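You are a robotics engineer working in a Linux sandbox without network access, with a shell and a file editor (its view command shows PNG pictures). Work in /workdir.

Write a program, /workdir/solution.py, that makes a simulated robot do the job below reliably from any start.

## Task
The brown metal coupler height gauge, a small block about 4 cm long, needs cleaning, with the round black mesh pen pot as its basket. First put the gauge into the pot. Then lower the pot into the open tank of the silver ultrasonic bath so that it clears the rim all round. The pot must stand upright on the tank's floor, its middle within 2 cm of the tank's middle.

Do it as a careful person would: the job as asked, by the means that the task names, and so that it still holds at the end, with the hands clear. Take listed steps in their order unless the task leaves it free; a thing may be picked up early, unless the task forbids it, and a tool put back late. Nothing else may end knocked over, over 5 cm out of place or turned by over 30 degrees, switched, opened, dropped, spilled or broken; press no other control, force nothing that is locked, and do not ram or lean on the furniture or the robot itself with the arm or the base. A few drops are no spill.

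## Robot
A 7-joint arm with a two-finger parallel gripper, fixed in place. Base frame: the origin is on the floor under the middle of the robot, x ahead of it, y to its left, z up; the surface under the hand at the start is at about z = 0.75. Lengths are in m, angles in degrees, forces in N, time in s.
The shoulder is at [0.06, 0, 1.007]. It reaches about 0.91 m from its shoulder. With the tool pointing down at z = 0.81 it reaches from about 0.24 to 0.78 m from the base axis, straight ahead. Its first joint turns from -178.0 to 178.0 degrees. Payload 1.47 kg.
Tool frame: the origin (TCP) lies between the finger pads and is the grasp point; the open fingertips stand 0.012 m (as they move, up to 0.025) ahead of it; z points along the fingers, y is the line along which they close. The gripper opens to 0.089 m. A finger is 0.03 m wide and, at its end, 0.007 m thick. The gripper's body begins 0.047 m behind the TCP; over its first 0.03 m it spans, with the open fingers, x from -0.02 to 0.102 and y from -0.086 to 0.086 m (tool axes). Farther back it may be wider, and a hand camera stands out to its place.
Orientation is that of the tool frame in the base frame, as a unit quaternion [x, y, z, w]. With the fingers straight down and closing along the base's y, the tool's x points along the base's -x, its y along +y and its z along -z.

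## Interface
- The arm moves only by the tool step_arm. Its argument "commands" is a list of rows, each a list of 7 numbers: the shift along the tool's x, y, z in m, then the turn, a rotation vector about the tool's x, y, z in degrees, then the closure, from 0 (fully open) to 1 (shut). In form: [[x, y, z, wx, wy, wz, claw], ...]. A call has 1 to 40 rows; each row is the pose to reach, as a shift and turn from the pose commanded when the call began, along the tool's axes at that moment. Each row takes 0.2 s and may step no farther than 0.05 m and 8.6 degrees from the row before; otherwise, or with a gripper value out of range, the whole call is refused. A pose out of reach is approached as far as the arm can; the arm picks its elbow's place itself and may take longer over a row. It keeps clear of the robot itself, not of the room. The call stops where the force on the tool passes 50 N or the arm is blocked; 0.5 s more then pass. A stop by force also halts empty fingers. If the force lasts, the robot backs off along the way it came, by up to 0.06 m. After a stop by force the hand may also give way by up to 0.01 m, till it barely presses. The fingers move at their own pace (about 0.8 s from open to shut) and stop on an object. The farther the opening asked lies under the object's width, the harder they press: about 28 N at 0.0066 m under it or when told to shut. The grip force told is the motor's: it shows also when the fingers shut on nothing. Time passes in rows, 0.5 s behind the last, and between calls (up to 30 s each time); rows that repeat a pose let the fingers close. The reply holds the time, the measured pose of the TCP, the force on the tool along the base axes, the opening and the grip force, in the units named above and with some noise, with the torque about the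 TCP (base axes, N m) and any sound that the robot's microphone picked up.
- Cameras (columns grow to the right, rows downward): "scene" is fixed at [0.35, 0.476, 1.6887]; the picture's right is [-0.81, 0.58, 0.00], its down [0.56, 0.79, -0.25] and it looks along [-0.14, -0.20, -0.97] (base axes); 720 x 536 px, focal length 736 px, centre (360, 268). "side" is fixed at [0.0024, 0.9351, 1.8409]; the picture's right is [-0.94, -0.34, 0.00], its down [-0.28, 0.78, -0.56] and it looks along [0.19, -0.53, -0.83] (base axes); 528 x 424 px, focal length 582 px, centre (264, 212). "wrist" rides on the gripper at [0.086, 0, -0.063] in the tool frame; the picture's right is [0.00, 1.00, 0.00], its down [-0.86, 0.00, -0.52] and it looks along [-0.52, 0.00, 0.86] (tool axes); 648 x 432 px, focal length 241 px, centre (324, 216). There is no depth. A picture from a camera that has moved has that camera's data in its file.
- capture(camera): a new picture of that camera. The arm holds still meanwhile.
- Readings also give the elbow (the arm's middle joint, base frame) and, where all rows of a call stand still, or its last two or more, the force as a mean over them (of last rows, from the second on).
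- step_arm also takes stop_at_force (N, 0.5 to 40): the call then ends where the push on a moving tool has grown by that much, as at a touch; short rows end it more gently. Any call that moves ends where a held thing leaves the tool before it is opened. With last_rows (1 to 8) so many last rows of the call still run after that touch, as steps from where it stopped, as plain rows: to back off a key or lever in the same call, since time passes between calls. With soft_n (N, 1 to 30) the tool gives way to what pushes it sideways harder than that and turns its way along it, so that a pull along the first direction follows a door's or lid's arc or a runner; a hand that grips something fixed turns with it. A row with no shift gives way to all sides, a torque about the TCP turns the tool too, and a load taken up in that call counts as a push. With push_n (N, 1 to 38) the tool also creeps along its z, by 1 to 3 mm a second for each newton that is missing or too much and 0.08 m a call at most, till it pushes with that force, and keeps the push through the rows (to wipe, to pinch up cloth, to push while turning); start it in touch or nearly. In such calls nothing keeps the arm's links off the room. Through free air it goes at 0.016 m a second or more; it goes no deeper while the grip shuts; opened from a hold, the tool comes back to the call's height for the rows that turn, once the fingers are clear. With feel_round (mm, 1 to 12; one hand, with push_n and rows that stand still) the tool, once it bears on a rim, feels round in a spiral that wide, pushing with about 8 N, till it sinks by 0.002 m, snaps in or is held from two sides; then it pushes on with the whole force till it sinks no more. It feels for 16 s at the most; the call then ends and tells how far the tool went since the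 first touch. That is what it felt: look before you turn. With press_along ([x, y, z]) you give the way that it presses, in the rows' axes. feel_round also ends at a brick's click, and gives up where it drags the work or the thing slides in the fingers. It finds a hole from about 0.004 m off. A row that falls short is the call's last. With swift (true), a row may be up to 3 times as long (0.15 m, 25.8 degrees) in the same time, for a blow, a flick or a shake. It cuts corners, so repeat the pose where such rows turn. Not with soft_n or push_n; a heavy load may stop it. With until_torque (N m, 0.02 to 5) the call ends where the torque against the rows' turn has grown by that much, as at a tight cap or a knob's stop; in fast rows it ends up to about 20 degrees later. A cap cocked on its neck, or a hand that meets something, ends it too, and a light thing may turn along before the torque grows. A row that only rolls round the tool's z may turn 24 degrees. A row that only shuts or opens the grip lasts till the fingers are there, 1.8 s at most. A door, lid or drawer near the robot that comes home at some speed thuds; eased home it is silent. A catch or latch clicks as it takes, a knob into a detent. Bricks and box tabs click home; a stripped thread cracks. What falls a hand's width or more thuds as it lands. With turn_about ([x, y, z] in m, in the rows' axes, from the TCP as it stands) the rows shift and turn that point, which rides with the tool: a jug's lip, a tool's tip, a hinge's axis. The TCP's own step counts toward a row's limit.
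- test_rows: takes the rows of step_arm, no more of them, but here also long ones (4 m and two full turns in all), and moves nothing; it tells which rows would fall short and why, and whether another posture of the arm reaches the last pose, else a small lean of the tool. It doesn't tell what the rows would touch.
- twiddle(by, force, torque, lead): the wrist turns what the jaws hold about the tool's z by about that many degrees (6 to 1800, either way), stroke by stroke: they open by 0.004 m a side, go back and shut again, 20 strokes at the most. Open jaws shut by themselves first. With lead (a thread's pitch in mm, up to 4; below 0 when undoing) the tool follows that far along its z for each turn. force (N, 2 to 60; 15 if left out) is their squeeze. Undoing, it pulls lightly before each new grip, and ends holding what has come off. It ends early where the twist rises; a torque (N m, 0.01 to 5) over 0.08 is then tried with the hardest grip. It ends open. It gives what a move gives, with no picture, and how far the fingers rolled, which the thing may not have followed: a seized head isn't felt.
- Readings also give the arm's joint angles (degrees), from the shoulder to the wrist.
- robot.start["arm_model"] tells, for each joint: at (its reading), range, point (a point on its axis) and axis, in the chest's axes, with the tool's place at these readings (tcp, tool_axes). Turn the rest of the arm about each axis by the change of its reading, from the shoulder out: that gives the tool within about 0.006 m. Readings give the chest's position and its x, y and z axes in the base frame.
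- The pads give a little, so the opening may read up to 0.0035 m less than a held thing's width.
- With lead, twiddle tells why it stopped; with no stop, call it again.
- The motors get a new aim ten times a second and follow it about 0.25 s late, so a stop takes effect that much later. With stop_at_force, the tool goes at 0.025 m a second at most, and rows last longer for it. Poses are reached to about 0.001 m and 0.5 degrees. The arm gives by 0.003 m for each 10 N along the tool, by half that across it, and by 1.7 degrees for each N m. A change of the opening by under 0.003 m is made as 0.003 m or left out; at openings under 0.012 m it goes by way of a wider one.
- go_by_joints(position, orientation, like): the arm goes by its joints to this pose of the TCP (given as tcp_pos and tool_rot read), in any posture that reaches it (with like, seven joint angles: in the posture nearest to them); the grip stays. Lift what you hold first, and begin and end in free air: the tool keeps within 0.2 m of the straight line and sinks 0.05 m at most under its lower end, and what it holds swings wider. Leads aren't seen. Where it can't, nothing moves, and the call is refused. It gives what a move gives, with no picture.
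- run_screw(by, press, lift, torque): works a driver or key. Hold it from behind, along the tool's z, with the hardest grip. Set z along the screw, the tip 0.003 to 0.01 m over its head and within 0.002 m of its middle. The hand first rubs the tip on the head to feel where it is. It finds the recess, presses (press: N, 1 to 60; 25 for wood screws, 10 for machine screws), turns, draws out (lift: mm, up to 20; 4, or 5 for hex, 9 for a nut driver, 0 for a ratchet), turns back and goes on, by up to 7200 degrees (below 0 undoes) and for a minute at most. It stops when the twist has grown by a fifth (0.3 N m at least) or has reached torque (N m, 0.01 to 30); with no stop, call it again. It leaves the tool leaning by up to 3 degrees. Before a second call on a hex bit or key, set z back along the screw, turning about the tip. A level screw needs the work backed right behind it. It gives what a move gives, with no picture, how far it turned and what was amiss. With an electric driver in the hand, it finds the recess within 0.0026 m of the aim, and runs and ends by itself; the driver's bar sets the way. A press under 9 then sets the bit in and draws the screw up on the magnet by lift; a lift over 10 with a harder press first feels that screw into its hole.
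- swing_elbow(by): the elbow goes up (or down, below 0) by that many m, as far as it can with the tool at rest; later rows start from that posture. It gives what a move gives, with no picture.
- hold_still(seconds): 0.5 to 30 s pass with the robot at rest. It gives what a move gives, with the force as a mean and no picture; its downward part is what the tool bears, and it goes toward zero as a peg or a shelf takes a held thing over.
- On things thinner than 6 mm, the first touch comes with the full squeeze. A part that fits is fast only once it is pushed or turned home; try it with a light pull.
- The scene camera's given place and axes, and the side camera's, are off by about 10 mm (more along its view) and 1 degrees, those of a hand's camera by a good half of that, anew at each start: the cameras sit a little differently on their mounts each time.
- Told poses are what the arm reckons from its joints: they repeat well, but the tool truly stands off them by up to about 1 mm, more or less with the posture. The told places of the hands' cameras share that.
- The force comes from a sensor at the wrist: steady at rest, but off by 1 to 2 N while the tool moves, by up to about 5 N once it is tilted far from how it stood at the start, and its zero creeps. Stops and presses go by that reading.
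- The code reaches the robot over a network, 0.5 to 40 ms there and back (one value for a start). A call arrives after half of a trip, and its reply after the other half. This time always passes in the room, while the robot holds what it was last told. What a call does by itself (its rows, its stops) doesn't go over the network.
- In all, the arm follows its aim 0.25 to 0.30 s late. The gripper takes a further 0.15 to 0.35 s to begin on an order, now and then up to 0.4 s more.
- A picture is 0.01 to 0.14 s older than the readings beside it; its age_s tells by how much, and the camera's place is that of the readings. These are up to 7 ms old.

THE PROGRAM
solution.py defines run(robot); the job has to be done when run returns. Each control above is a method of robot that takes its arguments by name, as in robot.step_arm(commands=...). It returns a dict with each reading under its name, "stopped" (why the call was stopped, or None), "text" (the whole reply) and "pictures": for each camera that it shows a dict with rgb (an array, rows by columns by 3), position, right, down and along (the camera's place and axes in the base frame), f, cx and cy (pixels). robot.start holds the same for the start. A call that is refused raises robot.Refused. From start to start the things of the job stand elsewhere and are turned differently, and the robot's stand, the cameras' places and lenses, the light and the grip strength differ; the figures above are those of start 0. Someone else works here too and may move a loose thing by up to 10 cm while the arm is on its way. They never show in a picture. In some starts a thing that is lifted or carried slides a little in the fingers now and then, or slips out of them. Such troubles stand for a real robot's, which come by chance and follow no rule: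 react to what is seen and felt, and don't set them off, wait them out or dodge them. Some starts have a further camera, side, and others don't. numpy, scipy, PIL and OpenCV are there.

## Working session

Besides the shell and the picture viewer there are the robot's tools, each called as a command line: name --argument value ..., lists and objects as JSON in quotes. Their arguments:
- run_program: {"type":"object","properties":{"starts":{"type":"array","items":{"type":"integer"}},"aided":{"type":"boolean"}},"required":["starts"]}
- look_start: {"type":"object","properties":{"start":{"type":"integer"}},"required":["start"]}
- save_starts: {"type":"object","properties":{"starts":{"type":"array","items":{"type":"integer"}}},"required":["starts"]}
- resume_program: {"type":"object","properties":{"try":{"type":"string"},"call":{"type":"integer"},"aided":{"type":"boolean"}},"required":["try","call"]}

Start 0 reads:
time_s: 0.0
tcp_pos: [0.225, 0.3408, 1.0611]
tool_rot: [0.0, 1.0, 0.0, 0.0]
ft_force: [0.0, 0.0, 0.0]
ft_torque: [0.0, 0.0, 0.0]
gripper_width: 0.0887
grasp_force: 0.0
joint angles: [63.8, -19.6, 0.3, 121.1, 0.1, 78.4, -116.0]
elbow: [0.0379, -0.0441, 1.3009]
chest position: [0.0001, -0.0, 1.0071]
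chest axes: [[1.0, -0.0002, 0.0], [0.0002, 1.0, 0.0], [0.0, 0.0, 1.0]]
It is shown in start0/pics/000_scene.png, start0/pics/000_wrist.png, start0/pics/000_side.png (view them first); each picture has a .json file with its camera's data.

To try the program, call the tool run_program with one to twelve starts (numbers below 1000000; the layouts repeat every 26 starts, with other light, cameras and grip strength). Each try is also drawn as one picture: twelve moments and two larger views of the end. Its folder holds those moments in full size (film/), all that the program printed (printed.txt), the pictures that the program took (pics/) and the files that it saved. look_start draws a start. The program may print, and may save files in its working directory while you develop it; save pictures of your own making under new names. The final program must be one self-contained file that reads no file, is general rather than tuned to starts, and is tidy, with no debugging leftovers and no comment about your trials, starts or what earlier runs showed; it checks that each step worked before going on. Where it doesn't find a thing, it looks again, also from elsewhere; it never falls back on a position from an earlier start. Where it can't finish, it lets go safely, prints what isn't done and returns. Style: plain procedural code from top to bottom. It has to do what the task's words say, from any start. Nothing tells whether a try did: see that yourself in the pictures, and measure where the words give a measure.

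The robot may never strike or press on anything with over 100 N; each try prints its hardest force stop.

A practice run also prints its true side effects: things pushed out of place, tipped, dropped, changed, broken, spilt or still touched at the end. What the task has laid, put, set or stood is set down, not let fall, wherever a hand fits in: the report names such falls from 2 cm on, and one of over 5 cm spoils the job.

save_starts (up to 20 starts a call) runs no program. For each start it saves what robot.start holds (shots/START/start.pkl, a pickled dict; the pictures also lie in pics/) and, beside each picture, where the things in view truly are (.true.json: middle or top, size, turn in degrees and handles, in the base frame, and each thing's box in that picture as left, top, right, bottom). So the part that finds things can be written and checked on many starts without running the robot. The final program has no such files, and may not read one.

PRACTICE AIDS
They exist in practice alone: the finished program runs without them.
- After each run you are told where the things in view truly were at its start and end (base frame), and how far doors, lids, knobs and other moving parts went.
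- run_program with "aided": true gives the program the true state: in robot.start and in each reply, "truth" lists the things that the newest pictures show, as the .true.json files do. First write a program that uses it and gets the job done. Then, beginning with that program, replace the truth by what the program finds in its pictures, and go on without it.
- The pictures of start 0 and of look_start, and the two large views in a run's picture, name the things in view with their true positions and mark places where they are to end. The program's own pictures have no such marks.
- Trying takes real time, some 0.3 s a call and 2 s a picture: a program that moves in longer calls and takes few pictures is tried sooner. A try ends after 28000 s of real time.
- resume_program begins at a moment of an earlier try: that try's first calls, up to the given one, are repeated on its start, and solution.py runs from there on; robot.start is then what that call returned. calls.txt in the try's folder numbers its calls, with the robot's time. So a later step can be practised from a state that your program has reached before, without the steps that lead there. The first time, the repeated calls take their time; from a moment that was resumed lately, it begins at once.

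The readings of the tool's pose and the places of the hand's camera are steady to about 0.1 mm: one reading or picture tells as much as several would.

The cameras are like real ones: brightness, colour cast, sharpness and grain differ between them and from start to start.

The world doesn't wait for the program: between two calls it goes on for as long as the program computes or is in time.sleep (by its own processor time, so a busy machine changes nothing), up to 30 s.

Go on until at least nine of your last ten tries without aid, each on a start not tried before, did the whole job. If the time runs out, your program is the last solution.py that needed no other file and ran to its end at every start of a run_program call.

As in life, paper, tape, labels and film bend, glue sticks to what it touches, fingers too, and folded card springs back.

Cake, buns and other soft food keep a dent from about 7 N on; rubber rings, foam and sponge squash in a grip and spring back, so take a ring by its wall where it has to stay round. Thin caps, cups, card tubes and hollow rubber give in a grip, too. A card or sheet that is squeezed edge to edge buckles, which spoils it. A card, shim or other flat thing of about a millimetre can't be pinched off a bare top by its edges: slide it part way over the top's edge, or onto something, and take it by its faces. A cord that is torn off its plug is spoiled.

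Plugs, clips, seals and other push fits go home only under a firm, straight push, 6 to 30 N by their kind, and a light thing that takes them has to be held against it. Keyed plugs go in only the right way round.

```bash
cd /workdir; ls -laR . | head -50; cat start0/pics/*.json; nproc; free -g; python3 -c "import cv2, scipy, numpy; print(cv2.__version__, scipy.__version__, numpy.__version__)"; python3 --version; pip list 2>/dev/null
```

```text
.:
total 16
drwxr-xr-x  4 agent agent 4096 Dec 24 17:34 .
drwxr-xr-x 22 root  root  4096 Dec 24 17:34 ..
drwxr-xr-x  2 agent agent 4096 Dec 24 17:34 pics
drwxr-xr-x  3 agent agent 4096 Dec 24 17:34 start0

./pics:
total 8
drwxr-xr-x 2 agent agent 4096 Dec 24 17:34 .
drwxr-xr-x 4 agent agent 4096 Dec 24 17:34 ..

./start0:
total 12
drwxr-xr-x 3 agent agent 4096 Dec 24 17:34 .
drwxr-xr-x 4 agent agent 4096 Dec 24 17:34 ..
drwxr-xr-x 2 agent agent 4096 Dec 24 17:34 pics

./start0/pics:
total 1312
drwxr-xr-x 2 agent agent   4096 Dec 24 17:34 .
drwxr-xr-x 3 agent agent   4096 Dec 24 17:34 ..
-rw-r--r-- 1 agent agent    194 Jan  1  1970 000_scene.json
-rw-r--r-- 1 agent agent 599558 Jan  1  1970 000_scene.png
-rw-r--r-- 1 agent agent    197 Jan  1  1970 000_side.json
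-rw-r--r-- 1 agent agent 335832 Jan  1  1970 000_side.png
-rw-r--r-- 1 agent agent    192 Jan  1  1970 000_wrist.json
-rw-r--r-- 1 agent agent 384801 Jan  1  1970 000_wrist.png
{"position": [0.35, 0.476, 1.6887], "right": [-0.8144, 0.5803, 0.0], "down": [0.5624, 0.7893, -0.2465], "along": [-0.143, -0.2007, -0.9691], "f": 736.3, "cx": 360.0, "cy": 268.0, "age_s": 0.046}{"position": [0.0024, 0.9351, 1.8409], "right": [-0.9413, -0.3376, 0.0], "down": [-0.2802, 0.7812, -0.5578], "along": [0.1883, -0.5251, -0.83], "f": 582.5, "cx": 264.0, "cy": 212.0, "age_s": 0.017}{"position": [0.138, 0.3407, 1.124], "right": [-0.0004, 1.0, 0.0012], "down": [0.855, -0.0002, 0.5187], "along": [0.5187, 0.0013, -0.855], "f": 240.9, "cx": 324.0, "cy": 216.0, "age_s": 0.018}2
               total        used        free      shared  buff/cache   available
Mem:               3           0           3           0           0           3
Swap:              0           0           0
4.12.0 1.16.1 2.3.5
Python 3.13.15
```

View /workdir/start0/pics/000_scene.png

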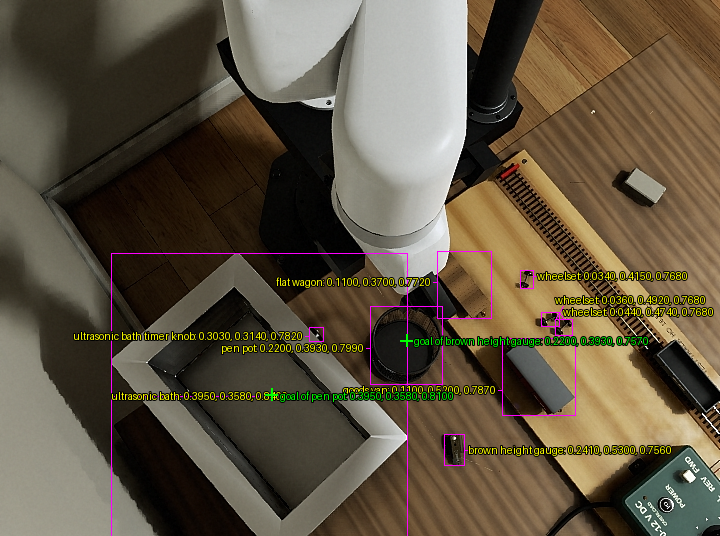

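View /workdir/start0/pics/000_wrist.png

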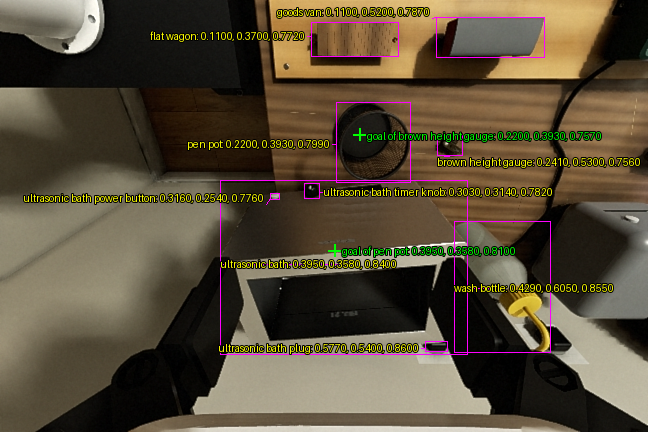

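View /workdir/start0/pics/000_side.png

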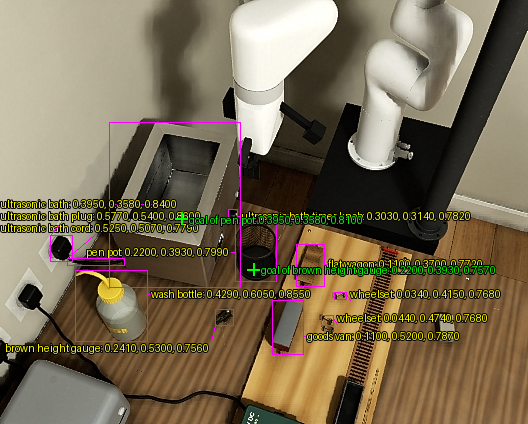

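save_starts --starts '[0,1,2,3,4,5,6,7,8,9,10,11,12,13,14,15,16,17,18,19]'

```text
shots/0: start.pkl, pics/000_scene.true.json, pics/000_wrist.true.json, pics/000_side.true.json
shots/1: start.pkl, pics/000_scene.true.json, pics/000_wrist.true.json, pics/000_side.true.json
shots/2: start.pkl, pics/000_scene.true.json, pics/000_wrist.true.json, pics/000_side.true.json
shots/3: start.pkl, pics/000_scene.true.json, pics/000_wrist.true.json, pics/000_side.true.json
shots/4: start.pkl, pics/000_scene.true.json, pics/000_wrist.true.json, pics/000_side.true.json
shots/5: start.pkl, pics/000_scene.true.json, pics/000_wrist.true.json, pics/000_side.true.json
shots/6: start.pkl, pics/000_scene.true.json, pics/000_wrist.true.json, pics/000_side.true.json
shots/7: start.pkl, pics/000_scene.true.json, pics/000_wrist.true.json, pics/000_side.true.json
shots/8: start.pkl, pics/000_scene.true.json, pics/000_wrist.true.json, pics/000_side.true.json
shots/9: start.pkl, pics/000_scene.true.json, pics/000_wrist.true.json, pics/000_side.true.json
shots/10: start.pkl, pics/000_scene.true.json, pics/000_wrist.true.json, pics/000_side.true.json
shots/11: start.pkl, pics/000_scene.true.json, pics/000_wrist.true.json, pics/000_side.true.json
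shots/12: start.pkl, pics/000_scene.true.json, pics/000_wrist.true.json, pics/000_side.true.json
shots/13: start.pkl, pics/000_scene.true.json, pics/000_wrist.true.json, pics/000_side.true.json
shots/14: start.pkl, pics/000_scene.true.json, pics/000_wrist.true.json, pics/000_side.true.json
shots/15: start.pkl, pics/000_scene.true.json, pics/000_wrist.true.json, pics/000_side.true.json
shots/16: start.pkl, pics/000_scene.true.json, pics/000_wrist.true.json, pics/000_side.true.json
shots/17: start.pkl, pics/000_scene.true.json, pics/000_wrist.true.json, pics/000_side.true.json
shots/18: start.pkl, pics/000_scene.true.json, pics/000_wrist.true.json, pics/000_side.true.json
shots/19: start.pkl, pics/000_scene.true.json, pics/000_wrist.true.json, pics/000_side.true.json
```

save_starts --starts '[20,21,22,23,24,25,26,27,28,29,30,31,32,33,34,35,36,37,38,39]'

```text
shots/20: start.pkl, pics/000_scene.true.json, pics/000_wrist.true.json, pics/000_side.true.json
shots/21: start.pkl, pics/000_scene.true.json, pics/000_wrist.true.json, pics/000_side.true.json
shots/22: start.pkl, pics/000_scene.true.json, pics/000_wrist.true.json, pics/000_side.true.json
shots/23: start.pkl, pics/000_scene.true.json, pics/000_wrist.true.json, pics/000_side.true.json
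shots/24: start.pkl, pics/000_scene.true.json, pics/000_wrist.true.json, pics/000_side.true.json
shots/25: start.pkl, pics/000_scene.true.json, pics/000_wrist.true.json, pics/000_side.true.json
shots/26: start.pkl, pics/000_scene.true.json, pics/000_wrist.true.json, pics/000_side.true.json
shots/27: start.pkl, pics/000_scene.true.json, pics/000_wrist.true.json, pics/000_side.true.json
shots/28: start.pkl, pics/000_scene.true.json, pics/000_wrist.true.json, pics/000_side.true.json
shots/29: start.pkl, pics/000_scene.true.json, pics/000_wrist.true.json, pics/000_side.true.json
shots/30: start.pkl, pics/000_scene.true.json, pics/000_wrist.true.json, pics/000_side.true.json
shots/31: start.pkl, pics/000_scene.true.json, pics/000_wrist.true.json, pics/000_side.true.json
shots/32: start.pkl, pics/000_scene.true.json, pics/000_wrist.true.json, pics/000_side.true.json
shots/33: start.pkl, pics/000_scene.true.json, pics/000_wrist.true.json, pics/000_side.true.json
shots/34: start.pkl, pics/000_scene.true.json, pics/000_wrist.true.json, pics/000_side.true.json
shots/35: start.pkl, pics/000_scene.true.json, pics/000_wrist.true.json, pics/000_side.true.json
shots/36: start.pkl, pics/000_scene.true.json, pics/000_wrist.true.json, pics/000_side.true.json
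shots/37: start.pkl, pics/000_scene.true.json, pics/000_wrist.true.json, pics/000_side.true.json
shots/38: start.pkl, pics/000_scene.true.json, pics/000_wrist.true.json, pics/000_side.true.json
shots/39: start.pkl, pics/000_scene.true.json, pics/000_wrist.true.json, pics/000_side.true.json
```

```bash
cd /workdir; cat shots/0/pics/000_scene.true.json; echo; cat shots/0/pics/000_side.true.json; echo; python3 -c "
import pickle
d=pickle.load(open('shots/0/start.pkl','rb'))
for k,v in d.items():
    if k=='pictures':
        for c,p in v.items(): print(c,{a:(b if a!='rgb' else b.shape) for a,b in p.items()})
    else: print(k,v)
"
```

```text
{"time_s": 0.0, "things": [{"name": "brown height gauge", "centre": [0.241, 0.53, 0.756], "size": [0.037, 0.022, 0.013], "yaw": 62.0, "tilt": 0, "foot_top_z": [0.75, 0.763], "box": [444, 434, 464, 465]}, {"name": "pen pot", "centre": [0.22, 0.393, 0.799], "size": [0.08, 0.08, 0.098], "yaw": -4.0, "tilt": 0, "foot_top_z": [0.75, 0.848], "box": [370, 306, 442, 384]}, {"name": "bath", "top": [0.395, 0.358, 0.81], "size": [0.214, 0.12], "yaw": -84.0}, {"name": "ultrasonic bath", "centre": [0.395, 0.358, 0.84], "size": [0.27, 0.176, 0.18], "yaw": -84.0, "tilt": 0, "foot_top_z": [0.75, 0.93], "box": [111, 253, 407, 536]}, {"name": "ultrasonic bath timer knob", "centre": [0.303, 0.314, 0.782], "handles": [[0.302, 0.314, 0.782]], "moves": "turns", "axis": [0.99, 0.11, 0.0], "pivot": [0.311, 0.315, 0.782], "now": 0.0, "shut_open": [0.0, 270.0], "box": [309, 327, 323, 341]}, {"name": "flat wagon", "centre": [0.11, 0.37, 0.772], "size": [0.101, 0.032, 0.012], "yaw": -90.0, "tilt": 0, "foot_top_z": [0.766, 0.778], "box": [437, 251, 491, 318]}, {"name": "ultrasonic bath power button", "centre": [0.316, 0.254, 0.776], "handles": [[0.314, 0.254, 0.776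]], "moves": "slides", "axis": [0.99, 0.11, 0.0], "now": -0.0, "shut_open": [0.0, 0.002]}, {"name": "goods van", "centre": [0.11, 0.52, 0.787], "size": [0.101, 0.034, 0.041], "yaw": -90.0, "tilt": 0, "foot_top_z": [0.766, 0.807], "box": [502, 338, 575, 415]}, {"name": "wheelset", "centre": [0.034, 0.415, 0.768], "size": [0.012, 0.024, 0.013], "yaw": -59.0, "tilt": 0, "foot_top_z": [0.762, 0.774], "box": [520, 270, 533, 288]}, {"name": "wheelset", "centre": [0.044, 0.474, 0.768], "size": [0.012, 0.024, 0.013], "yaw": -102.0, "tilt": 0, "foot_top_z": [0.762, 0.774], "box": [541, 312, 559, 326]}, {"name": "wheelset", "centre": [0.036, 0.492, 0.768], "size": [0.012, 0.024, 0.013], "yaw": -86.0, "tilt": 0, "foot_top_z": [0.762, 0.774], "box": [555, 319, 572, 335]}, {"name": "wash bottle", "centre": [0.429, 0.605, 0.855], "size": [0.103, 0.074, 0.209], "yaw": 180.0, "tilt": 0, "foot_top_z": [0.75, 0.959]}, {"name": "ultrasonic bath cord", "centre": [0.525, 0.507, 0.779], "corners": [[0.566, 0.54, 0.83], [0.566, 0.54, 0.83], [0.472, 0.468, 0.77], [0.476, 0.467, 0.764]], "top_z": 0.83}, {"name": "ultrasonic bath plug", "centre": [0.577, 0.54, 0.86], "size": [0.036, 0.04, 0.043], "yaw": -90.0, "tilt": 90, "foot_top_z": [0.84, 0.88]}]}
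{"time_s": 0.0, "things": [{"name": "brown height gauge", "centre": [0.241, 0.53, 0.756], "size": [0.037, 0.022, 0.013], "yaw": 62.0, "tilt": 0, "foot_top_z": [0.75, 0.763], "box": [215, 309, 233, 325]}, {"name": "pen pot", "centre": [0.22, 0.393, 0.799], "size": [0.08, 0.08, 0.098], "yaw": -4.0, "tilt": 0, "foot_top_z": [0.75, 0.848], "box": [235, 223, 276, 281]}, {"name": "bath", "top": [0.395, 0.358, 0.81], "size": [0.214, 0.12], "yaw": -84.0}, {"name": "ultrasonic bath", "centre": [0.395, 0.358, 0.84], "size": [0.27, 0.176, 0.18], "yaw": -84.0, "tilt": 0, "foot_top_z": [0.75, 0.93], "box": [109, 122, 240, 287]}, {"name": "ultrasonic bath timer knob", "centre": [0.303, 0.314, 0.782], "handles": [[0.302, 0.314, 0.782]], "moves": "turns", "axis": [0.99, 0.11, 0.0], "pivot": [0.311, 0.315, 0.782], "now": 0.0, "shut_open": [0.0, 270.0], "box": [228, 209, 237, 221]}, {"name": "flat wagon", "centre": [0.11, 0.37, 0.772], "size": [0.101, 0.032, 0.012], "yaw": -90.0, "tilt": 0, "foot_top_z": [0.766, 0.778], "box": [296, 244, 324, 286]}, {"name": "ultrasonic bath power button", "centre": [0.316, 0.254, 0.776], "handles": [[0.314, 0.254, 0.776]], "moves": "slides", "axis": [0.99, 0.11, 0.0], "now": -0.0, "shut_open": [0.0, 0.002]}, {"name": "goods van", "centre": [0.11, 0.52, 0.787], "size": [0.101, 0.034, 0.041], "yaw": -90.0, "tilt": 0, "foot_top_z": [0.766, 0.807], "box": [272, 300, 303, 354]}, {"name": "wheelset", "centre": [0.034, 0.415, 0.768], "size": [0.012, 0.024, 0.013], "yaw": -59.0, "tilt": 0, "foot_top_z": [0.762, 0.774], "box": [334, 292, 346, 299]}, {"name": "wheelset", "centre": [0.044, 0.474, 0.768], "size": [0.012, 0.024, 0.013], "yaw": -102.0, "tilt": 0, "foot_top_z": [0.762, 0.774], "box": [321, 315, 333, 325]}, {"name": "wheelset", "centre": [0.036, 0.492,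 0.768], "size": [0.012, 0.024, 0.013], "yaw": -86.0, "tilt": 0, "foot_top_z": [0.762, 0.774]}, {"name": "wash bottle", "centre": [0.429, 0.605, 0.855], "size": [0.103, 0.074, 0.209], "yaw": 180.0, "tilt": 0, "foot_top_z": [0.75, 0.959], "box": [75, 270, 147, 341]}, {"name": "ultrasonic bath cord", "centre": [0.525, 0.507, 0.779], "corners": [[0.566, 0.54, 0.83], [0.566, 0.54, 0.83], [0.472, 0.468, 0.77], [0.476, 0.467, 0.764]], "top_z": 0.83, "box": [67, 258, 124, 265]}, {"name": "ultrasonic bath plug", "centre": [0.577, 0.54, 0.86], "size": [0.036, 0.04, 0.043], "yaw": -90.0, "tilt": 90, "foot_top_z": [0.84, 0.88], "box": [50, 235, 72, 261]}]}
stopped None
text time_s: 0.0
tcp_pos: [0.225, 0.3408, 1.0611]
tool_rot: [0.0, 1.0, 0.0, 0.0]
ft_force: [0.0, 0.0, 0.0]
ft_torque: [0.0, 0.0, 0.0]
gripper_width: 0.0887
grasp_force: 0.0
joint angles: [63.8, -19.6, 0.3, 121.1, 0.1, 78.4, -116.0]
elbow: [0.0379, -0.0441, 1.3009]
chest position: [0.0001, -0.0, 1.0071]
chest axes: [[1.0, -0.0002, 0.0], [0.0002, 1.0, 0.0], [0.0, 0.0, 1.0]]
time_s 0.0
tcp_pos [0.225, 0.3408, 1.0611]
tool_rot [0.0, 1.0, 0.0, 0.0]
ft_force [0.0, 0.0, 0.0]
ft_torque [0.0, 0.0, 0.0]
gripper_width 0.0887
grasp_force 0.0
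joint angles [63.8, -19.6, 0.3, 121.1, 0.1, 78.4, -116.0]
elbow [0.0379, -0.0441, 1.3009]
chest position [0.0001, -0.0, 1.0071]
chest axes [[1.0, -0.0002, 0.0], [0.0002, 1.0, 0.0], [0.0, 0.0, 1.0]]
scene {'position': array([0.35  , 0.476 , 1.6887]), 'right': array([-0.8144,  0.5803,  0.    ]), 'down': array([ 0.5624,  0.7893, -0.2465]), 'along': array([-0.143 , -0.2007, -0.9691]), 'f': 736.3, 'cx': 360.0, 'cy': 268.0, 'age_s': 0.046, 'rgb': (536, 720, 3)}
wrist {'position': array([0.138 , 0.3407, 1.124 ]), 'right': array([-4.0e-04,  1.0e+00,  1.2e-03]), 'down': array([ 8.550e-01, -2.000e-04,  5.187e-01]), 'along': array([ 0.5187,  0.0013, -0.855 ]), 'f': 240.9, 'cx': 324.0, 'cy': 216.0, 'age_s': 0.018, 'rgb': (432, 648, 3)}
side {'position': array([0.0024, 0.9351, 1.8409]), 'right': array([-0.9413, -0.3376,  0.    ]), 'down': array([-0.2802,  0.7812, -0.5578]), 'along': array([ 0.1883, -0.5251, -0.83  ]), 'f': 582.5, 'cx': 264.0, 'cy': 212.0, 'age_s': 0.017, 'rgb': (424, 528, 3)}
arm_model {'at': [63.8, -19.56, 0.31, 121.14, 0.1, 78.4, -115.95], 'range': [[-175.0, 175.0], [-116.0, 118.0], [-175.0, 175.0], [-3.0, 181.0], [-175.0, 175.0], [-95.0, 178.0], [-175.0, 175.0]], 'point': [[0.06, 0.0, 0.0], [0.06, 0.0, 0.0], [0.0167, -0.088, 0.2761], [0.0383, -0.0435, 0.2937], [0.1917, 0.2723, 0.3008], [0.1917, 0.2723, 0.3008], [0.2249, 0.3407, 0.2039]], 'axis': [[0.0, 0.0, 1.0], [-0.8973, 0.4415, 0.0], [-0.1478, -0.3004, 0.9423], [-0.8995, 0.4369, -0.0018], [0.4283, 0.881, -0.2007], [-0.8994, 0.4372, -0.0001], [0.0002, 0.0003, -1.0]], 'slides': [False, False, False, False, False, False, False], 'tcp': [0.225, 0.3407, 0.0541], 'tool_axes': [[-1.0, -0.0004, -0.0002], [-0.0004, 1.0, 0.0003], [0.0002, 0.0003, -1.0]]}
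```

```bash
cd /workdir; cat > tab.py <<'E'
import pickle, json, glob, numpy as np
def truth(s):
    T={}
    for f in sorted(glob.glob(f'shots/{s}/pics/*.true.json')):
        for t in json.load(open(f))['things']:
            T.setdefault(t['name'],t)
    return T
if __name__=='__main__':
  names=set()
  for s in range(40):
    d=pickle.load(open(f'shots/{s}/start.pkl','rb'))
    T=truth(s); names|=set(T)
    g=T.get('brown height gauge');p=T.get('pen pot');b=T.get('bath');u=T.get('ultrasonic bath')
    print(s,'tcp',d['tcp_pos'],d['tool_rot'],list(d['pictures']),'chest',d['chest position'],d['chest axes'][0])
    print('   g',g and (g['centre'],g['size'],g['yaw'],g['tilt']),'p',p and (p['centre'],p['size']),'b',b and (b['top'],b['size'],b['yaw']),u and (u['size'],u['foot_top_z']))
  print(names)
E
python3 tab.py
```

```text
0 tcp [0.225, 0.3408, 1.0611] [0.0, 1.0, 0.0, 0.0] ['scene', 'wrist', 'side'] chest [0.0001, -0.0, 1.0071] [1.0, -0.0002, 0.0]
   g ([0.241, 0.53, 0.756], [0.037, 0.022, 0.013], 62.0, 0) p ([0.22, 0.393, 0.799], [0.08, 0.08, 0.098]) b ([0.395, 0.358, 0.81], [0.214, 0.12], -84.0) ([0.27, 0.176, 0.18], [0.75, 0.93])
1 tcp [0.1467, 0.4491, 1.0739] [0.002, 1.0, 0.001, 0.0] ['scene', 'wrist', 'side'] chest [0.0001, 0.0, 1.007] [1.0, -0.0002, 0.0]
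   g ([0.308, 0.388, 0.756], [0.037, 0.022, 0.013], -48.0, 0) p ([0.26, 0.53, 0.799], [0.08, 0.08, 0.098]) b ([0.447, 0.465, 0.81], [0.214, 0.12], -90.0) ([0.27, 0.176, 0.18], [0.75, 0.93])
2 tcp [0.3098, 0.3956, 1.0711] [0.001, 1.0, 0.0, 0.0] ['scene', 'wrist', 'side'] chest [0.0, -0.0002, 1.0071] [1.0, -0.0002, 0.0]
   g ([0.302, 0.607, 0.756], [0.037, 0.022, 0.013], 83.0, 0) p ([0.279, 0.409, 0.799], [0.08, 0.08, 0.098]) b ([0.447, 0.465, 0.81], [0.214, 0.12], -90.0) ([0.27, 0.176, 0.18], [0.75, 0.93])
3 tcp [0.2847, 0.306, 1.0774] [0.0, 1.0, 0.0, 0.0] ['scene', 'wrist', 'side'] chest [0.0001, 0.0001, 1.0069] [1.0, -0.0002, 0.0]
   g ([0.318, 0.625, 0.756], [0.037, 0.022, 0.013], -78.0, 0) p ([0.319, 0.437, 0.799], [0.08, 0.08, 0.098]) b ([0.497, 0.515, 0.81], [0.214, 0.12], -90.0) ([0.27, 0.176, 0.18], [0.75, 0.93])
4 tcp [0.0346, 0.431, 1.1186] [0.0, 1.0, 0.0, 0.0] ['scene', 'wrist', 'side'] chest [0.0001, 0.0, 1.0071] [1.0, -0.0002, 0.0]
   g ([0.241, 0.703, 0.756], [0.037, 0.022, 0.013], -104.0, 0) p ([0.284, 0.395, 0.799], [0.08, 0.08, 0.098]) b ([0.444, 0.451, 0.81], [0.214, 0.12], -90.0) None
5 tcp [0.2136, 0.2917, 1.0741] [0.0, 1.0, 0.0, 0.0] ['scene', 'wrist', 'side'] chest [-0.0, -0.0001, 1.0071] [1.0, -0.0002, 0.0]
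   g ([0.284, 0.556, 0.756], [0.037, 0.022, 0.013], -44.0, 0) p ([0.289, 0.427, 0.799], [0.08, 0.08, 0.098]) b ([0.447, 0.465, 0.81], [0.214, 0.12], -90.0) ([0.27, 0.176, 0.18], [0.75, 0.93])
6 tcp [0.3843, 0.1863, 1.1548] [0.0, 1.0, 0.001, 0.001] ['scene', 'wrist', 'side'] chest [-0.0001, 0.0, 1.007] [1.0, -0.0002, 0.0]
   g ([0.302, 0.494, 0.756], [0.037, 0.022, 0.013], 138.0, 0) p ([0.32, 0.383, 0.799], [0.08, 0.08, 0.098]) b None ([0.27, 0.176, 0.18], [0.75, 0.93])
7 tcp [0.0571, 0.4318, 1.1284] [0.001, 1.0, -0.001, 0.001] ['scene', 'wrist', 'side'] chest [0.0, -0.0002, 1.0069] [1.0, -0.0002, 0.0]
   g ([0.258, 0.547, 0.756], [0.037, 0.022, 0.013], -61.0, 0) p ([0.291, 0.345, 0.799], [0.08, 0.08, 0.098]) b ([0.447, 0.415, 0.81], [0.214, 0.12], -90.0) None
8 tcp [0.2054, 0.4211, 1.1123] [0.0, 1.0, 0.001, -0.001] ['scene', 'wrist', 'side'] chest [0.0001, 0.0, 1.0069] [1.0, -0.0002, 0.0]
   g ([0.3, 0.672, 0.756], [0.037, 0.022, 0.013], 115.0, 0) p ([0.288, 0.405, 0.799], [0.08, 0.08, 0.098]) b ([0.447, 0.465, 0.81], [0.214, 0.12], -90.0) ([0.27, 0.176, 0.18], [0.75, 0.93])
9 tcp [-0.0062, 0.3959, 1.1194] [0.0, 1.0, 0.0, 0.0] ['scene', 'wrist', 'side'] chest [-0.0001, -0.0, 1.0069] [1.0, -0.0002, 0.0]
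   g ([0.246, 0.559, 0.756], [0.037, 0.022, 0.013], -98.0, 0) p ([0.291, 0.475, 0.799], [0.08, 0.08, 0.098]) b ([0.447, 0.515, 0.81], [0.214, 0.12], -90.0) None
10 tcp [-0.0397, 0.4248, 1.1518] [-0.002, 1.0, 0.0, 0.001] ['scene', 'wrist', 'side'] chest [-0.0001, 0.0, 1.007] [1.0, -0.0002, 0.0]
   g ([0.366, 0.595, 0.756], [0.037, 0.022, 0.013], 10.0, 0) p ([0.244, 0.298, 0.799], [0.08, 0.08, 0.098]) b ([0.453, 0.385, 0.81], [0.214, 0.12], -112.0) None
11 tcp [0.154, 0.3959, 1.0698] [0.0, 1.0, 0.0, 0.0] ['scene', 'wrist', 'side'] chest [0.0001, -0.0, 1.0071] [1.0, -0.0002, 0.0]
   g ([0.242, 0.633, 0.756], [0.037, 0.022, 0.013], -4.0, 0) p ([0.254, 0.555, 0.799], [0.08, 0.08, 0.098]) b ([0.472, 0.405, 0.81], [0.214, 0.12], -102.0) ([0.27, 0.176, 0.18], [0.75, 0.93])
12 tcp [0.3869, 0.0602, 1.0995] [0.0, 1.0, 0.0, 0.0] ['scene', 'wrist', 'side'] chest [-0.0001, 0.0, 1.007] [1.0, -0.0002, 0.0]
   g ([0.398, 0.669, 0.756], [0.037, 0.022, 0.013], 148.0, 0) p ([0.34, 0.396, 0.799], [0.08, 0.08, 0.098]) b ([0.497, 0.465, 0.81], [0.214, 0.12], -90.0) None
13 tcp [0.3409, 0.3128, 1.1214] [0.0, 1.0, 0.0, 0.0] ['scene', 'wrist', 'side'] chest [0.0001, 0.0002, 1.007] [1.0, -0.0002, 0.0]
   g ([0.248, 0.553, 0.756], [0.037, 0.022, 0.013], -109.0, 0) p ([0.255, 0.371, 0.799], [0.08, 0.08, 0.098]) b ([0.447, 0.465, 0.81], [0.214, 0.12], -90.0) ([0.27, 0.176, 0.18], [0.75, 0.93])
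14 tcp [-0.0891, 0.4596, 1.0771] [0.0, 1.0, 0.0, 0.0] ['scene', 'wrist', 'side'] chest [0.0, -0.0001, 1.0068] [1.0, -0.0002, 0.0]
   g ([0.265, 0.559, 0.756], [0.037, 0.022, 0.013], 114.0, 0) p ([0.253, 0.376, 0.799], [0.08, 0.08, 0.098]) b ([0.447, 0.465, 0.81], [0.214, 0.12], -90.0) None
15 tcp [-0.0039, 0.4849, 1.0717] [-0.001, 1.0, 0.001, 0.0] ['scene', 'wrist', 'side'] chest [0.0001, 0.0, 1.0069] [1.0, -0.0002, 0.0]
   g ([0.327, 0.584, 0.756], [0.037, 0.022, 0.013], -5.0, 0) p ([0.247, 0.463, 0.799], [0.08, 0.08, 0.098]) b ([0.447, 0.465, 0.81], [0.214, 0.12], -90.0) None
16 tcp [0.0193, 0.3692, 1.1635] [0.001, 1.0, 0.001, -0.001] ['scene', 'wrist', 'side'] chest [0.0001, 0.0001, 1.007] [1.0, 0.0, 0.0]
   g ([0.319, 0.696, 0.756], [0.037, 0.022, 0.013], 162.0, 0) p ([0.273, 0.44, 0.799], [0.08, 0.08, 0.098]) b ([0.464, 0.496, 0.81], [0.214, 0.12], -100.0) None
17 tcp [0.2786, 0.3903, 1.0945] [0.0, 1.0, 0.0, 0.0] ['scene', 'wrist', 'side'] chest [-0.0001, -0.0001, 1.007] [1.0, -0.0002, 0.0]
   g ([0.207, 0.583, 0.756], [0.037, 0.022, 0.013], -7.0, 0) p ([0.237, 0.501, 0.799], [0.08, 0.08, 0.098]) b ([0.397, 0.465, 0.81], [0.214, 0.12], -90.0) ([0.27, 0.176, 0.18], [0.75, 0.93])
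18 tcp [-0.0562, 0.4736, 1.1074] [0.001, 1.0, 0.0, 0.0] ['scene', 'wrist', 'side'] chest [-0.0, -0.0, 1.0071] [1.0, -0.0002, 0.0]
   g ([0.221, 0.6, 0.756], [0.037, 0.022, 0.013], 64.0, 0) p ([0.245, 0.51, 0.799], [0.08, 0.08, 0.098]) b ([0.426, 0.421, 0.81], [0.214, 0.12], -93.0) None
19 tcp [-0.0203, 0.4055, 1.1156] [0.0, 1.0, 0.0, 0.0] ['scene', 'wrist', 'side'] chest [0.0001, -0.0, 1.007] [1.0, -0.0002, 0.0]
   g ([0.242, 0.583, 0.756], [0.037, 0.022, 0.013], 88.0, 0) p ([0.202, 0.498, 0.799], [0.08, 0.08, 0.098]) b ([0.397, 0.465, 0.81], [0.214, 0.12], -90.0) None
20 tcp [0.3167, 0.3907, 1.098] [0.001, 1.0, -0.001, 0.0] ['scene', 'wrist', 'side'] chest [-0.0, 0.0001, 1.0071] [1.0, -0.0002, 0.0]
   g ([0.244, 0.649, 0.756], [0.037, 0.022, 0.013], 27.0, 0) p ([0.266, 0.455, 0.799], [0.08, 0.08, 0.098]) b ([0.447, 0.465, 0.81], [0.214, 0.12], -90.0) ([0.27, 0.176, 0.18], [0.75, 0.93])
21 tcp [0.2752, 0.3228, 1.0692] [0.001, 1.0, 0.0, 0.0] ['scene', 'wrist', 'side'] chest [0.0, -0.0002, 1.007] [1.0, -0.0002, 0.0]
   g ([0.3, 0.693, 0.756], [0.037, 0.022, 0.013], -169.0, 0) p ([0.326, 0.423, 0.799], [0.08, 0.08, 0.098]) b ([0.497, 0.515, 0.81], [0.214, 0.12], -90.0) ([0.27, 0.176, 0.18], [0.75, 0.93])
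22 tcp [0.384, 0.0768, 1.0755] [0.0, 1.0, 0.0, 0.0] ['scene', 'wrist', 'side'] chest [-0.0001, -0.0, 1.0069] [1.0, -0.0002, 0.0]
   g ([0.373, 0.657, 0.756], [0.037, 0.022, 0.013], 64.0, 0) p ([0.284, 0.553, 0.799], [0.08, 0.08, 0.098]) b ([0.472, 0.417, 0.81], [0.214, 0.12], -84.0) ([0.27, 0.176, 0.18], [0.75, 0.93])
23 tcp [0.2136, 0.4583, 1.0688] [0.0, 1.0, 0.0, 0.002] ['scene', 'wrist', 'side'] chest [0.0, -0.0001, 1.0071] [1.0, -0.0002, 0.0]
   g ([0.319, 0.559, 0.756], [0.037, 0.022, 0.013], -104.0, 0) p ([0.25, 0.47, 0.799], [0.08, 0.08, 0.098]) b ([0.447, 0.465, 0.81], [0.214, 0.12], -90.0) ([0.27, 0.176, 0.18], [0.75, 0.93])
24 tcp [0.1322, 0.3586, 1.1103] [0.001, 1.0, 0.001, -0.001] ['scene', 'wrist', 'side'] chest [-0.0001, 0.0, 1.007] [1.0, -0.0002, 0.0]
   g ([0.344, 0.626, 0.756], [0.037, 0.022, 0.013], -30.0, 0) p ([0.342, 0.51, 0.799], [0.08, 0.08, 0.098]) b ([0.497, 0.515, 0.81], [0.214, 0.12], -90.0) None
25 tcp [0.3042, 0.1006, 1.1582] [0.0, 1.0, 0.0, 0.0] ['scene', 'wrist', 'side'] chest [0.0001, -0.0002, 1.007] [1.0, -0.0002, 0.0]
   g ([0.333, 0.58, 0.756], [0.037, 0.022, 0.013], -155.0, 0) p ([0.304, 0.367, 0.799], [0.08, 0.08, 0.098]) b ([0.497, 0.465, 0.81], [0.214, 0.12], -90.0) None
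26 tcp [0.2471, 0.2649, 1.0784] [0.0, 1.0, 0.0, 0.0] ['scene', 'wrist', 'side'] chest [-0.0, 0.0001, 1.0069] [1.0, -0.0002, 0.0]
   g ([0.241, 0.53, 0.756], [0.037, 0.022, 0.013], 62.0, 0) p ([0.22, 0.393, 0.799], [0.08, 0.08, 0.098]) b ([0.395, 0.358, 0.81], [0.214, 0.12], -84.0) ([0.27, 0.176, 0.18], [0.75, 0.93])
27 tcp [0.3761, 0.2772, 1.1339] [0.0, 1.0, 0.001, 0.0] ['scene', 'wrist', 'side'] chest [0.0, 0.0001, 1.0069] [1.0, -0.0002, 0.0]
   g ([0.308, 0.388, 0.756], [0.037, 0.022, 0.013], -48.0, 0) p ([0.26, 0.53, 0.799], [0.08, 0.08, 0.098]) b ([0.447, 0.465, 0.81], [0.214, 0.12], -90.0) ([0.27, 0.176, 0.18], [0.75, 0.93])
28 tcp [0.4118, 0.1932, 1.1009] [-0.001, 1.0, 0.001, 0.001] ['scene', 'wrist', 'side'] chest [-0.0001, 0.0, 1.007] [1.0, -0.0002, 0.0]
   g ([0.302, 0.607, 0.756], [0.037, 0.022, 0.013], 83.0, 0) p ([0.279, 0.409, 0.799], [0.08, 0.08, 0.098]) b ([0.447, 0.465, 0.81], [0.214, 0.12], -90.0) ([0.27, 0.176, 0.18], [0.75, 0.93])
29 tcp [0.2375, 0.2941, 1.1682] [0.0, 1.0, 0.0, 0.0] ['scene', 'wrist', 'side'] chest [0.0001, -0.0001, 1.0069] [1.0, 0.0, 0.0]
   g ([0.318, 0.625, 0.756], [0.037, 0.022, 0.013], -78.0, 0) p ([0.319, 0.437, 0.799], [0.08, 0.08, 0.098]) b ([0.497, 0.515, 0.81], [0.214, 0.12], -90.0) None
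30 tcp [0.3475, 0.1117, 1.1446] [-0.002, 1.0, -0.003, 0.0] ['scene', 'wrist', 'side'] chest [-0.0, 0.0001, 1.007] [1.0, -0.0002, 0.0]
   g ([0.241, 0.703, 0.756], [0.037, 0.022, 0.013], -104.0, 0) p ([0.284, 0.395, 0.799], [0.08, 0.08, 0.098]) b ([0.444, 0.451, 0.81], [0.214, 0.12], -90.0) None
31 tcp [0.2569, 0.4521, 1.1451] [0.001, 1.0, 0.0, 0.0] ['scene', 'wrist', 'side'] chest [0.0, -0.0002, 1.0069] [1.0, -0.0002, 0.0]
   g ([0.284, 0.556, 0.756], [0.037, 0.022, 0.013], -44.0, 0) p ([0.289, 0.427, 0.799], [0.08, 0.08, 0.098]) b ([0.447, 0.465, 0.81], [0.214, 0.12], -90.0) ([0.27, 0.176, 0.18], [0.75, 0.93])
32 tcp [0.0391, 0.4618, 1.1492] [0.002, 1.0, 0.002, -0.001] ['scene', 'wrist', 'side'] chest [-0.0, 0.0, 1.007] [1.0, -0.0002, 0.0]
   g ([0.302, 0.494, 0.756], [0.037, 0.022, 0.013], 138.0, 0) p ([0.32, 0.383, 0.799], [0.08, 0.08, 0.098]) b ([0.522, 0.453, 0.81], [0.214, 0.12], -92.0) None
33 tcp [0.0311, 0.3642, 1.1145] [0.0, 1.0, 0.0, 0.0] ['scene', 'wrist', 'side'] chest [-0.0, -0.0001, 1.0069] [1.0, 0.0, 0.0]
   g ([0.258, 0.547, 0.756], [0.037, 0.022, 0.013], -61.0, 0) p ([0.291, 0.345, 0.799], [0.08, 0.08, 0.098]) b ([0.447, 0.415, 0.81], [0.214, 0.12], -90.0) None
34 tcp [0.4272, 0.1861, 1.1589] [0.0, 1.0, 0.0, 0.0] ['scene', 'wrist', 'side'] chest [0.0001, 0.0001, 1.007] [1.0, -0.0002, 0.0]
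   g ([0.3, 0.672, 0.756], [0.037, 0.022, 0.013], 115.0, 0) p ([0.288, 0.405, 0.799], [0.08, 0.08, 0.098]) b ([0.447, 0.465, 0.81], [0.214, 0.12], -90.0) ([0.27, 0.176, 0.18], [0.75, 0.93])
35 tcp [0.0946, 0.4568, 1.1242] [0.0, 1.0, 0.0, 0.0] ['scene', 'wrist', 'side'] chest [-0.0001, 0.0001, 1.007] [1.0, -0.0002, 0.0]
   g ([0.246, 0.559, 0.756], [0.037, 0.022, 0.013], -98.0, 0) p ([0.291, 0.475, 0.799], [0.08, 0.08, 0.098]) b ([0.447, 0.515, 0.81], [0.214, 0.12], -90.0) None
36 tcp [0.2179, 0.3023, 1.1604] [0.001, 1.0, -0.001, 0.0] ['scene', 'wrist', 'side'] chest [0.0001, 0.0002, 1.007] [1.0, -0.0002, 0.0]
   g ([0.366, 0.595, 0.756], [0.037, 0.022, 0.013], 10.0, 0) p ([0.244, 0.298, 0.799], [0.08, 0.08, 0.098]) b ([0.453, 0.385, 0.81], [0.214, 0.12], -112.0) ([0.27, 0.176, 0.18], [0.75, 0.93])
37 tcp [0.0283, 0.4634, 1.0989] [0.0, 1.0, 0.0, 0.0] ['scene', 'wrist', 'side'] chest [-0.0, 0.0002, 1.007] [1.0, -0.0002, 0.0]
   g ([0.242, 0.633, 0.756], [0.037, 0.022, 0.013], -4.0, 0) p ([0.254, 0.555, 0.799], [0.08, 0.08, 0.098]) b ([0.472, 0.405, 0.81], [0.214, 0.12], -102.0) None
38 tcp [0.3517, 0.2913, 1.1473] [0.001, 1.0, 0.0, 0.0] ['scene', 'wrist', 'side'] chest [-0.0, 0.0002, 1.0069] [1.0, -0.0002, 0.0]
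   g ([0.398, 0.669, 0.756], [0.037, 0.022, 0.013], 148.0, 0) p ([0.34, 0.396, 0.799], [0.08, 0.08, 0.098]) b ([0.497, 0.465, 0.81], [0.214, 0.12], -90.0) ([0.27, 0.176, 0.18], [0.75, 0.93])
39 tcp [0.1507, 0.417, 1.107] [0.001, 1.0, 0.0, 0.0] ['scene', 'wrist', 'side'] chest [0.0001, -0.0, 1.0071] [1.0, 0.0, 0.0]
   g ([0.248, 0.553, 0.756], [0.037, 0.022, 0.013], -109.0, 0) p ([0.255, 0.371, 0.799], [0.08, 0.08, 0.098]) b ([0.447, 0.465, 0.81], [0.214, 0.12], -90.0) ([0.27, 0.176, 0.18], [0.75, 0.93])
{'track rubber', 'brown height gauge', 'wheelset', 'throttle power key', 'goods van', 'ultrasonic bath power button', 'wash bottle', 'pen pot', 'ultrasonic bath cord', 'ultrasonic bath plug', 'open wagon', 'bath', 'flat wagon', 'ultrasonic bath', 'direction slider', 'ultrasonic bath timer knob'}
```

```bash
cd /workdir; cat > mont.py <<'E'
import pickle, numpy as np, cv2, sys
cam=sys.argv[1]; ss=list(map(int,sys.argv[3:]))
ims=[]
for s in ss:
    d=pickle.load(open(f'shots/{s}/start.pkl','rb'))
    im=d['pictures'][cam]['rgb'][:,:,::-1].copy()
    im=cv2.resize(im,(648,480 if cam!='wrist' else 432))
    cv2.putText(im,str(s),(5,25),0,0.9,(0,255,0),2)
    ims.append(im)
while len(ims)%3: ims.append(np.zeros_like(ims[0]))
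cv2.imwrite(sys.argv[2],np.vstack([np.hstack(ims[i:i+3]) for i in range(0,len(ims),3)]))
E
python3 mont.py scene m1.png 0 1 2 3 4 5 6 7 8; python3 mont.py wrist m2.png 0 1 2 3 4 5 6 7 8
```

```text
(no output)
```

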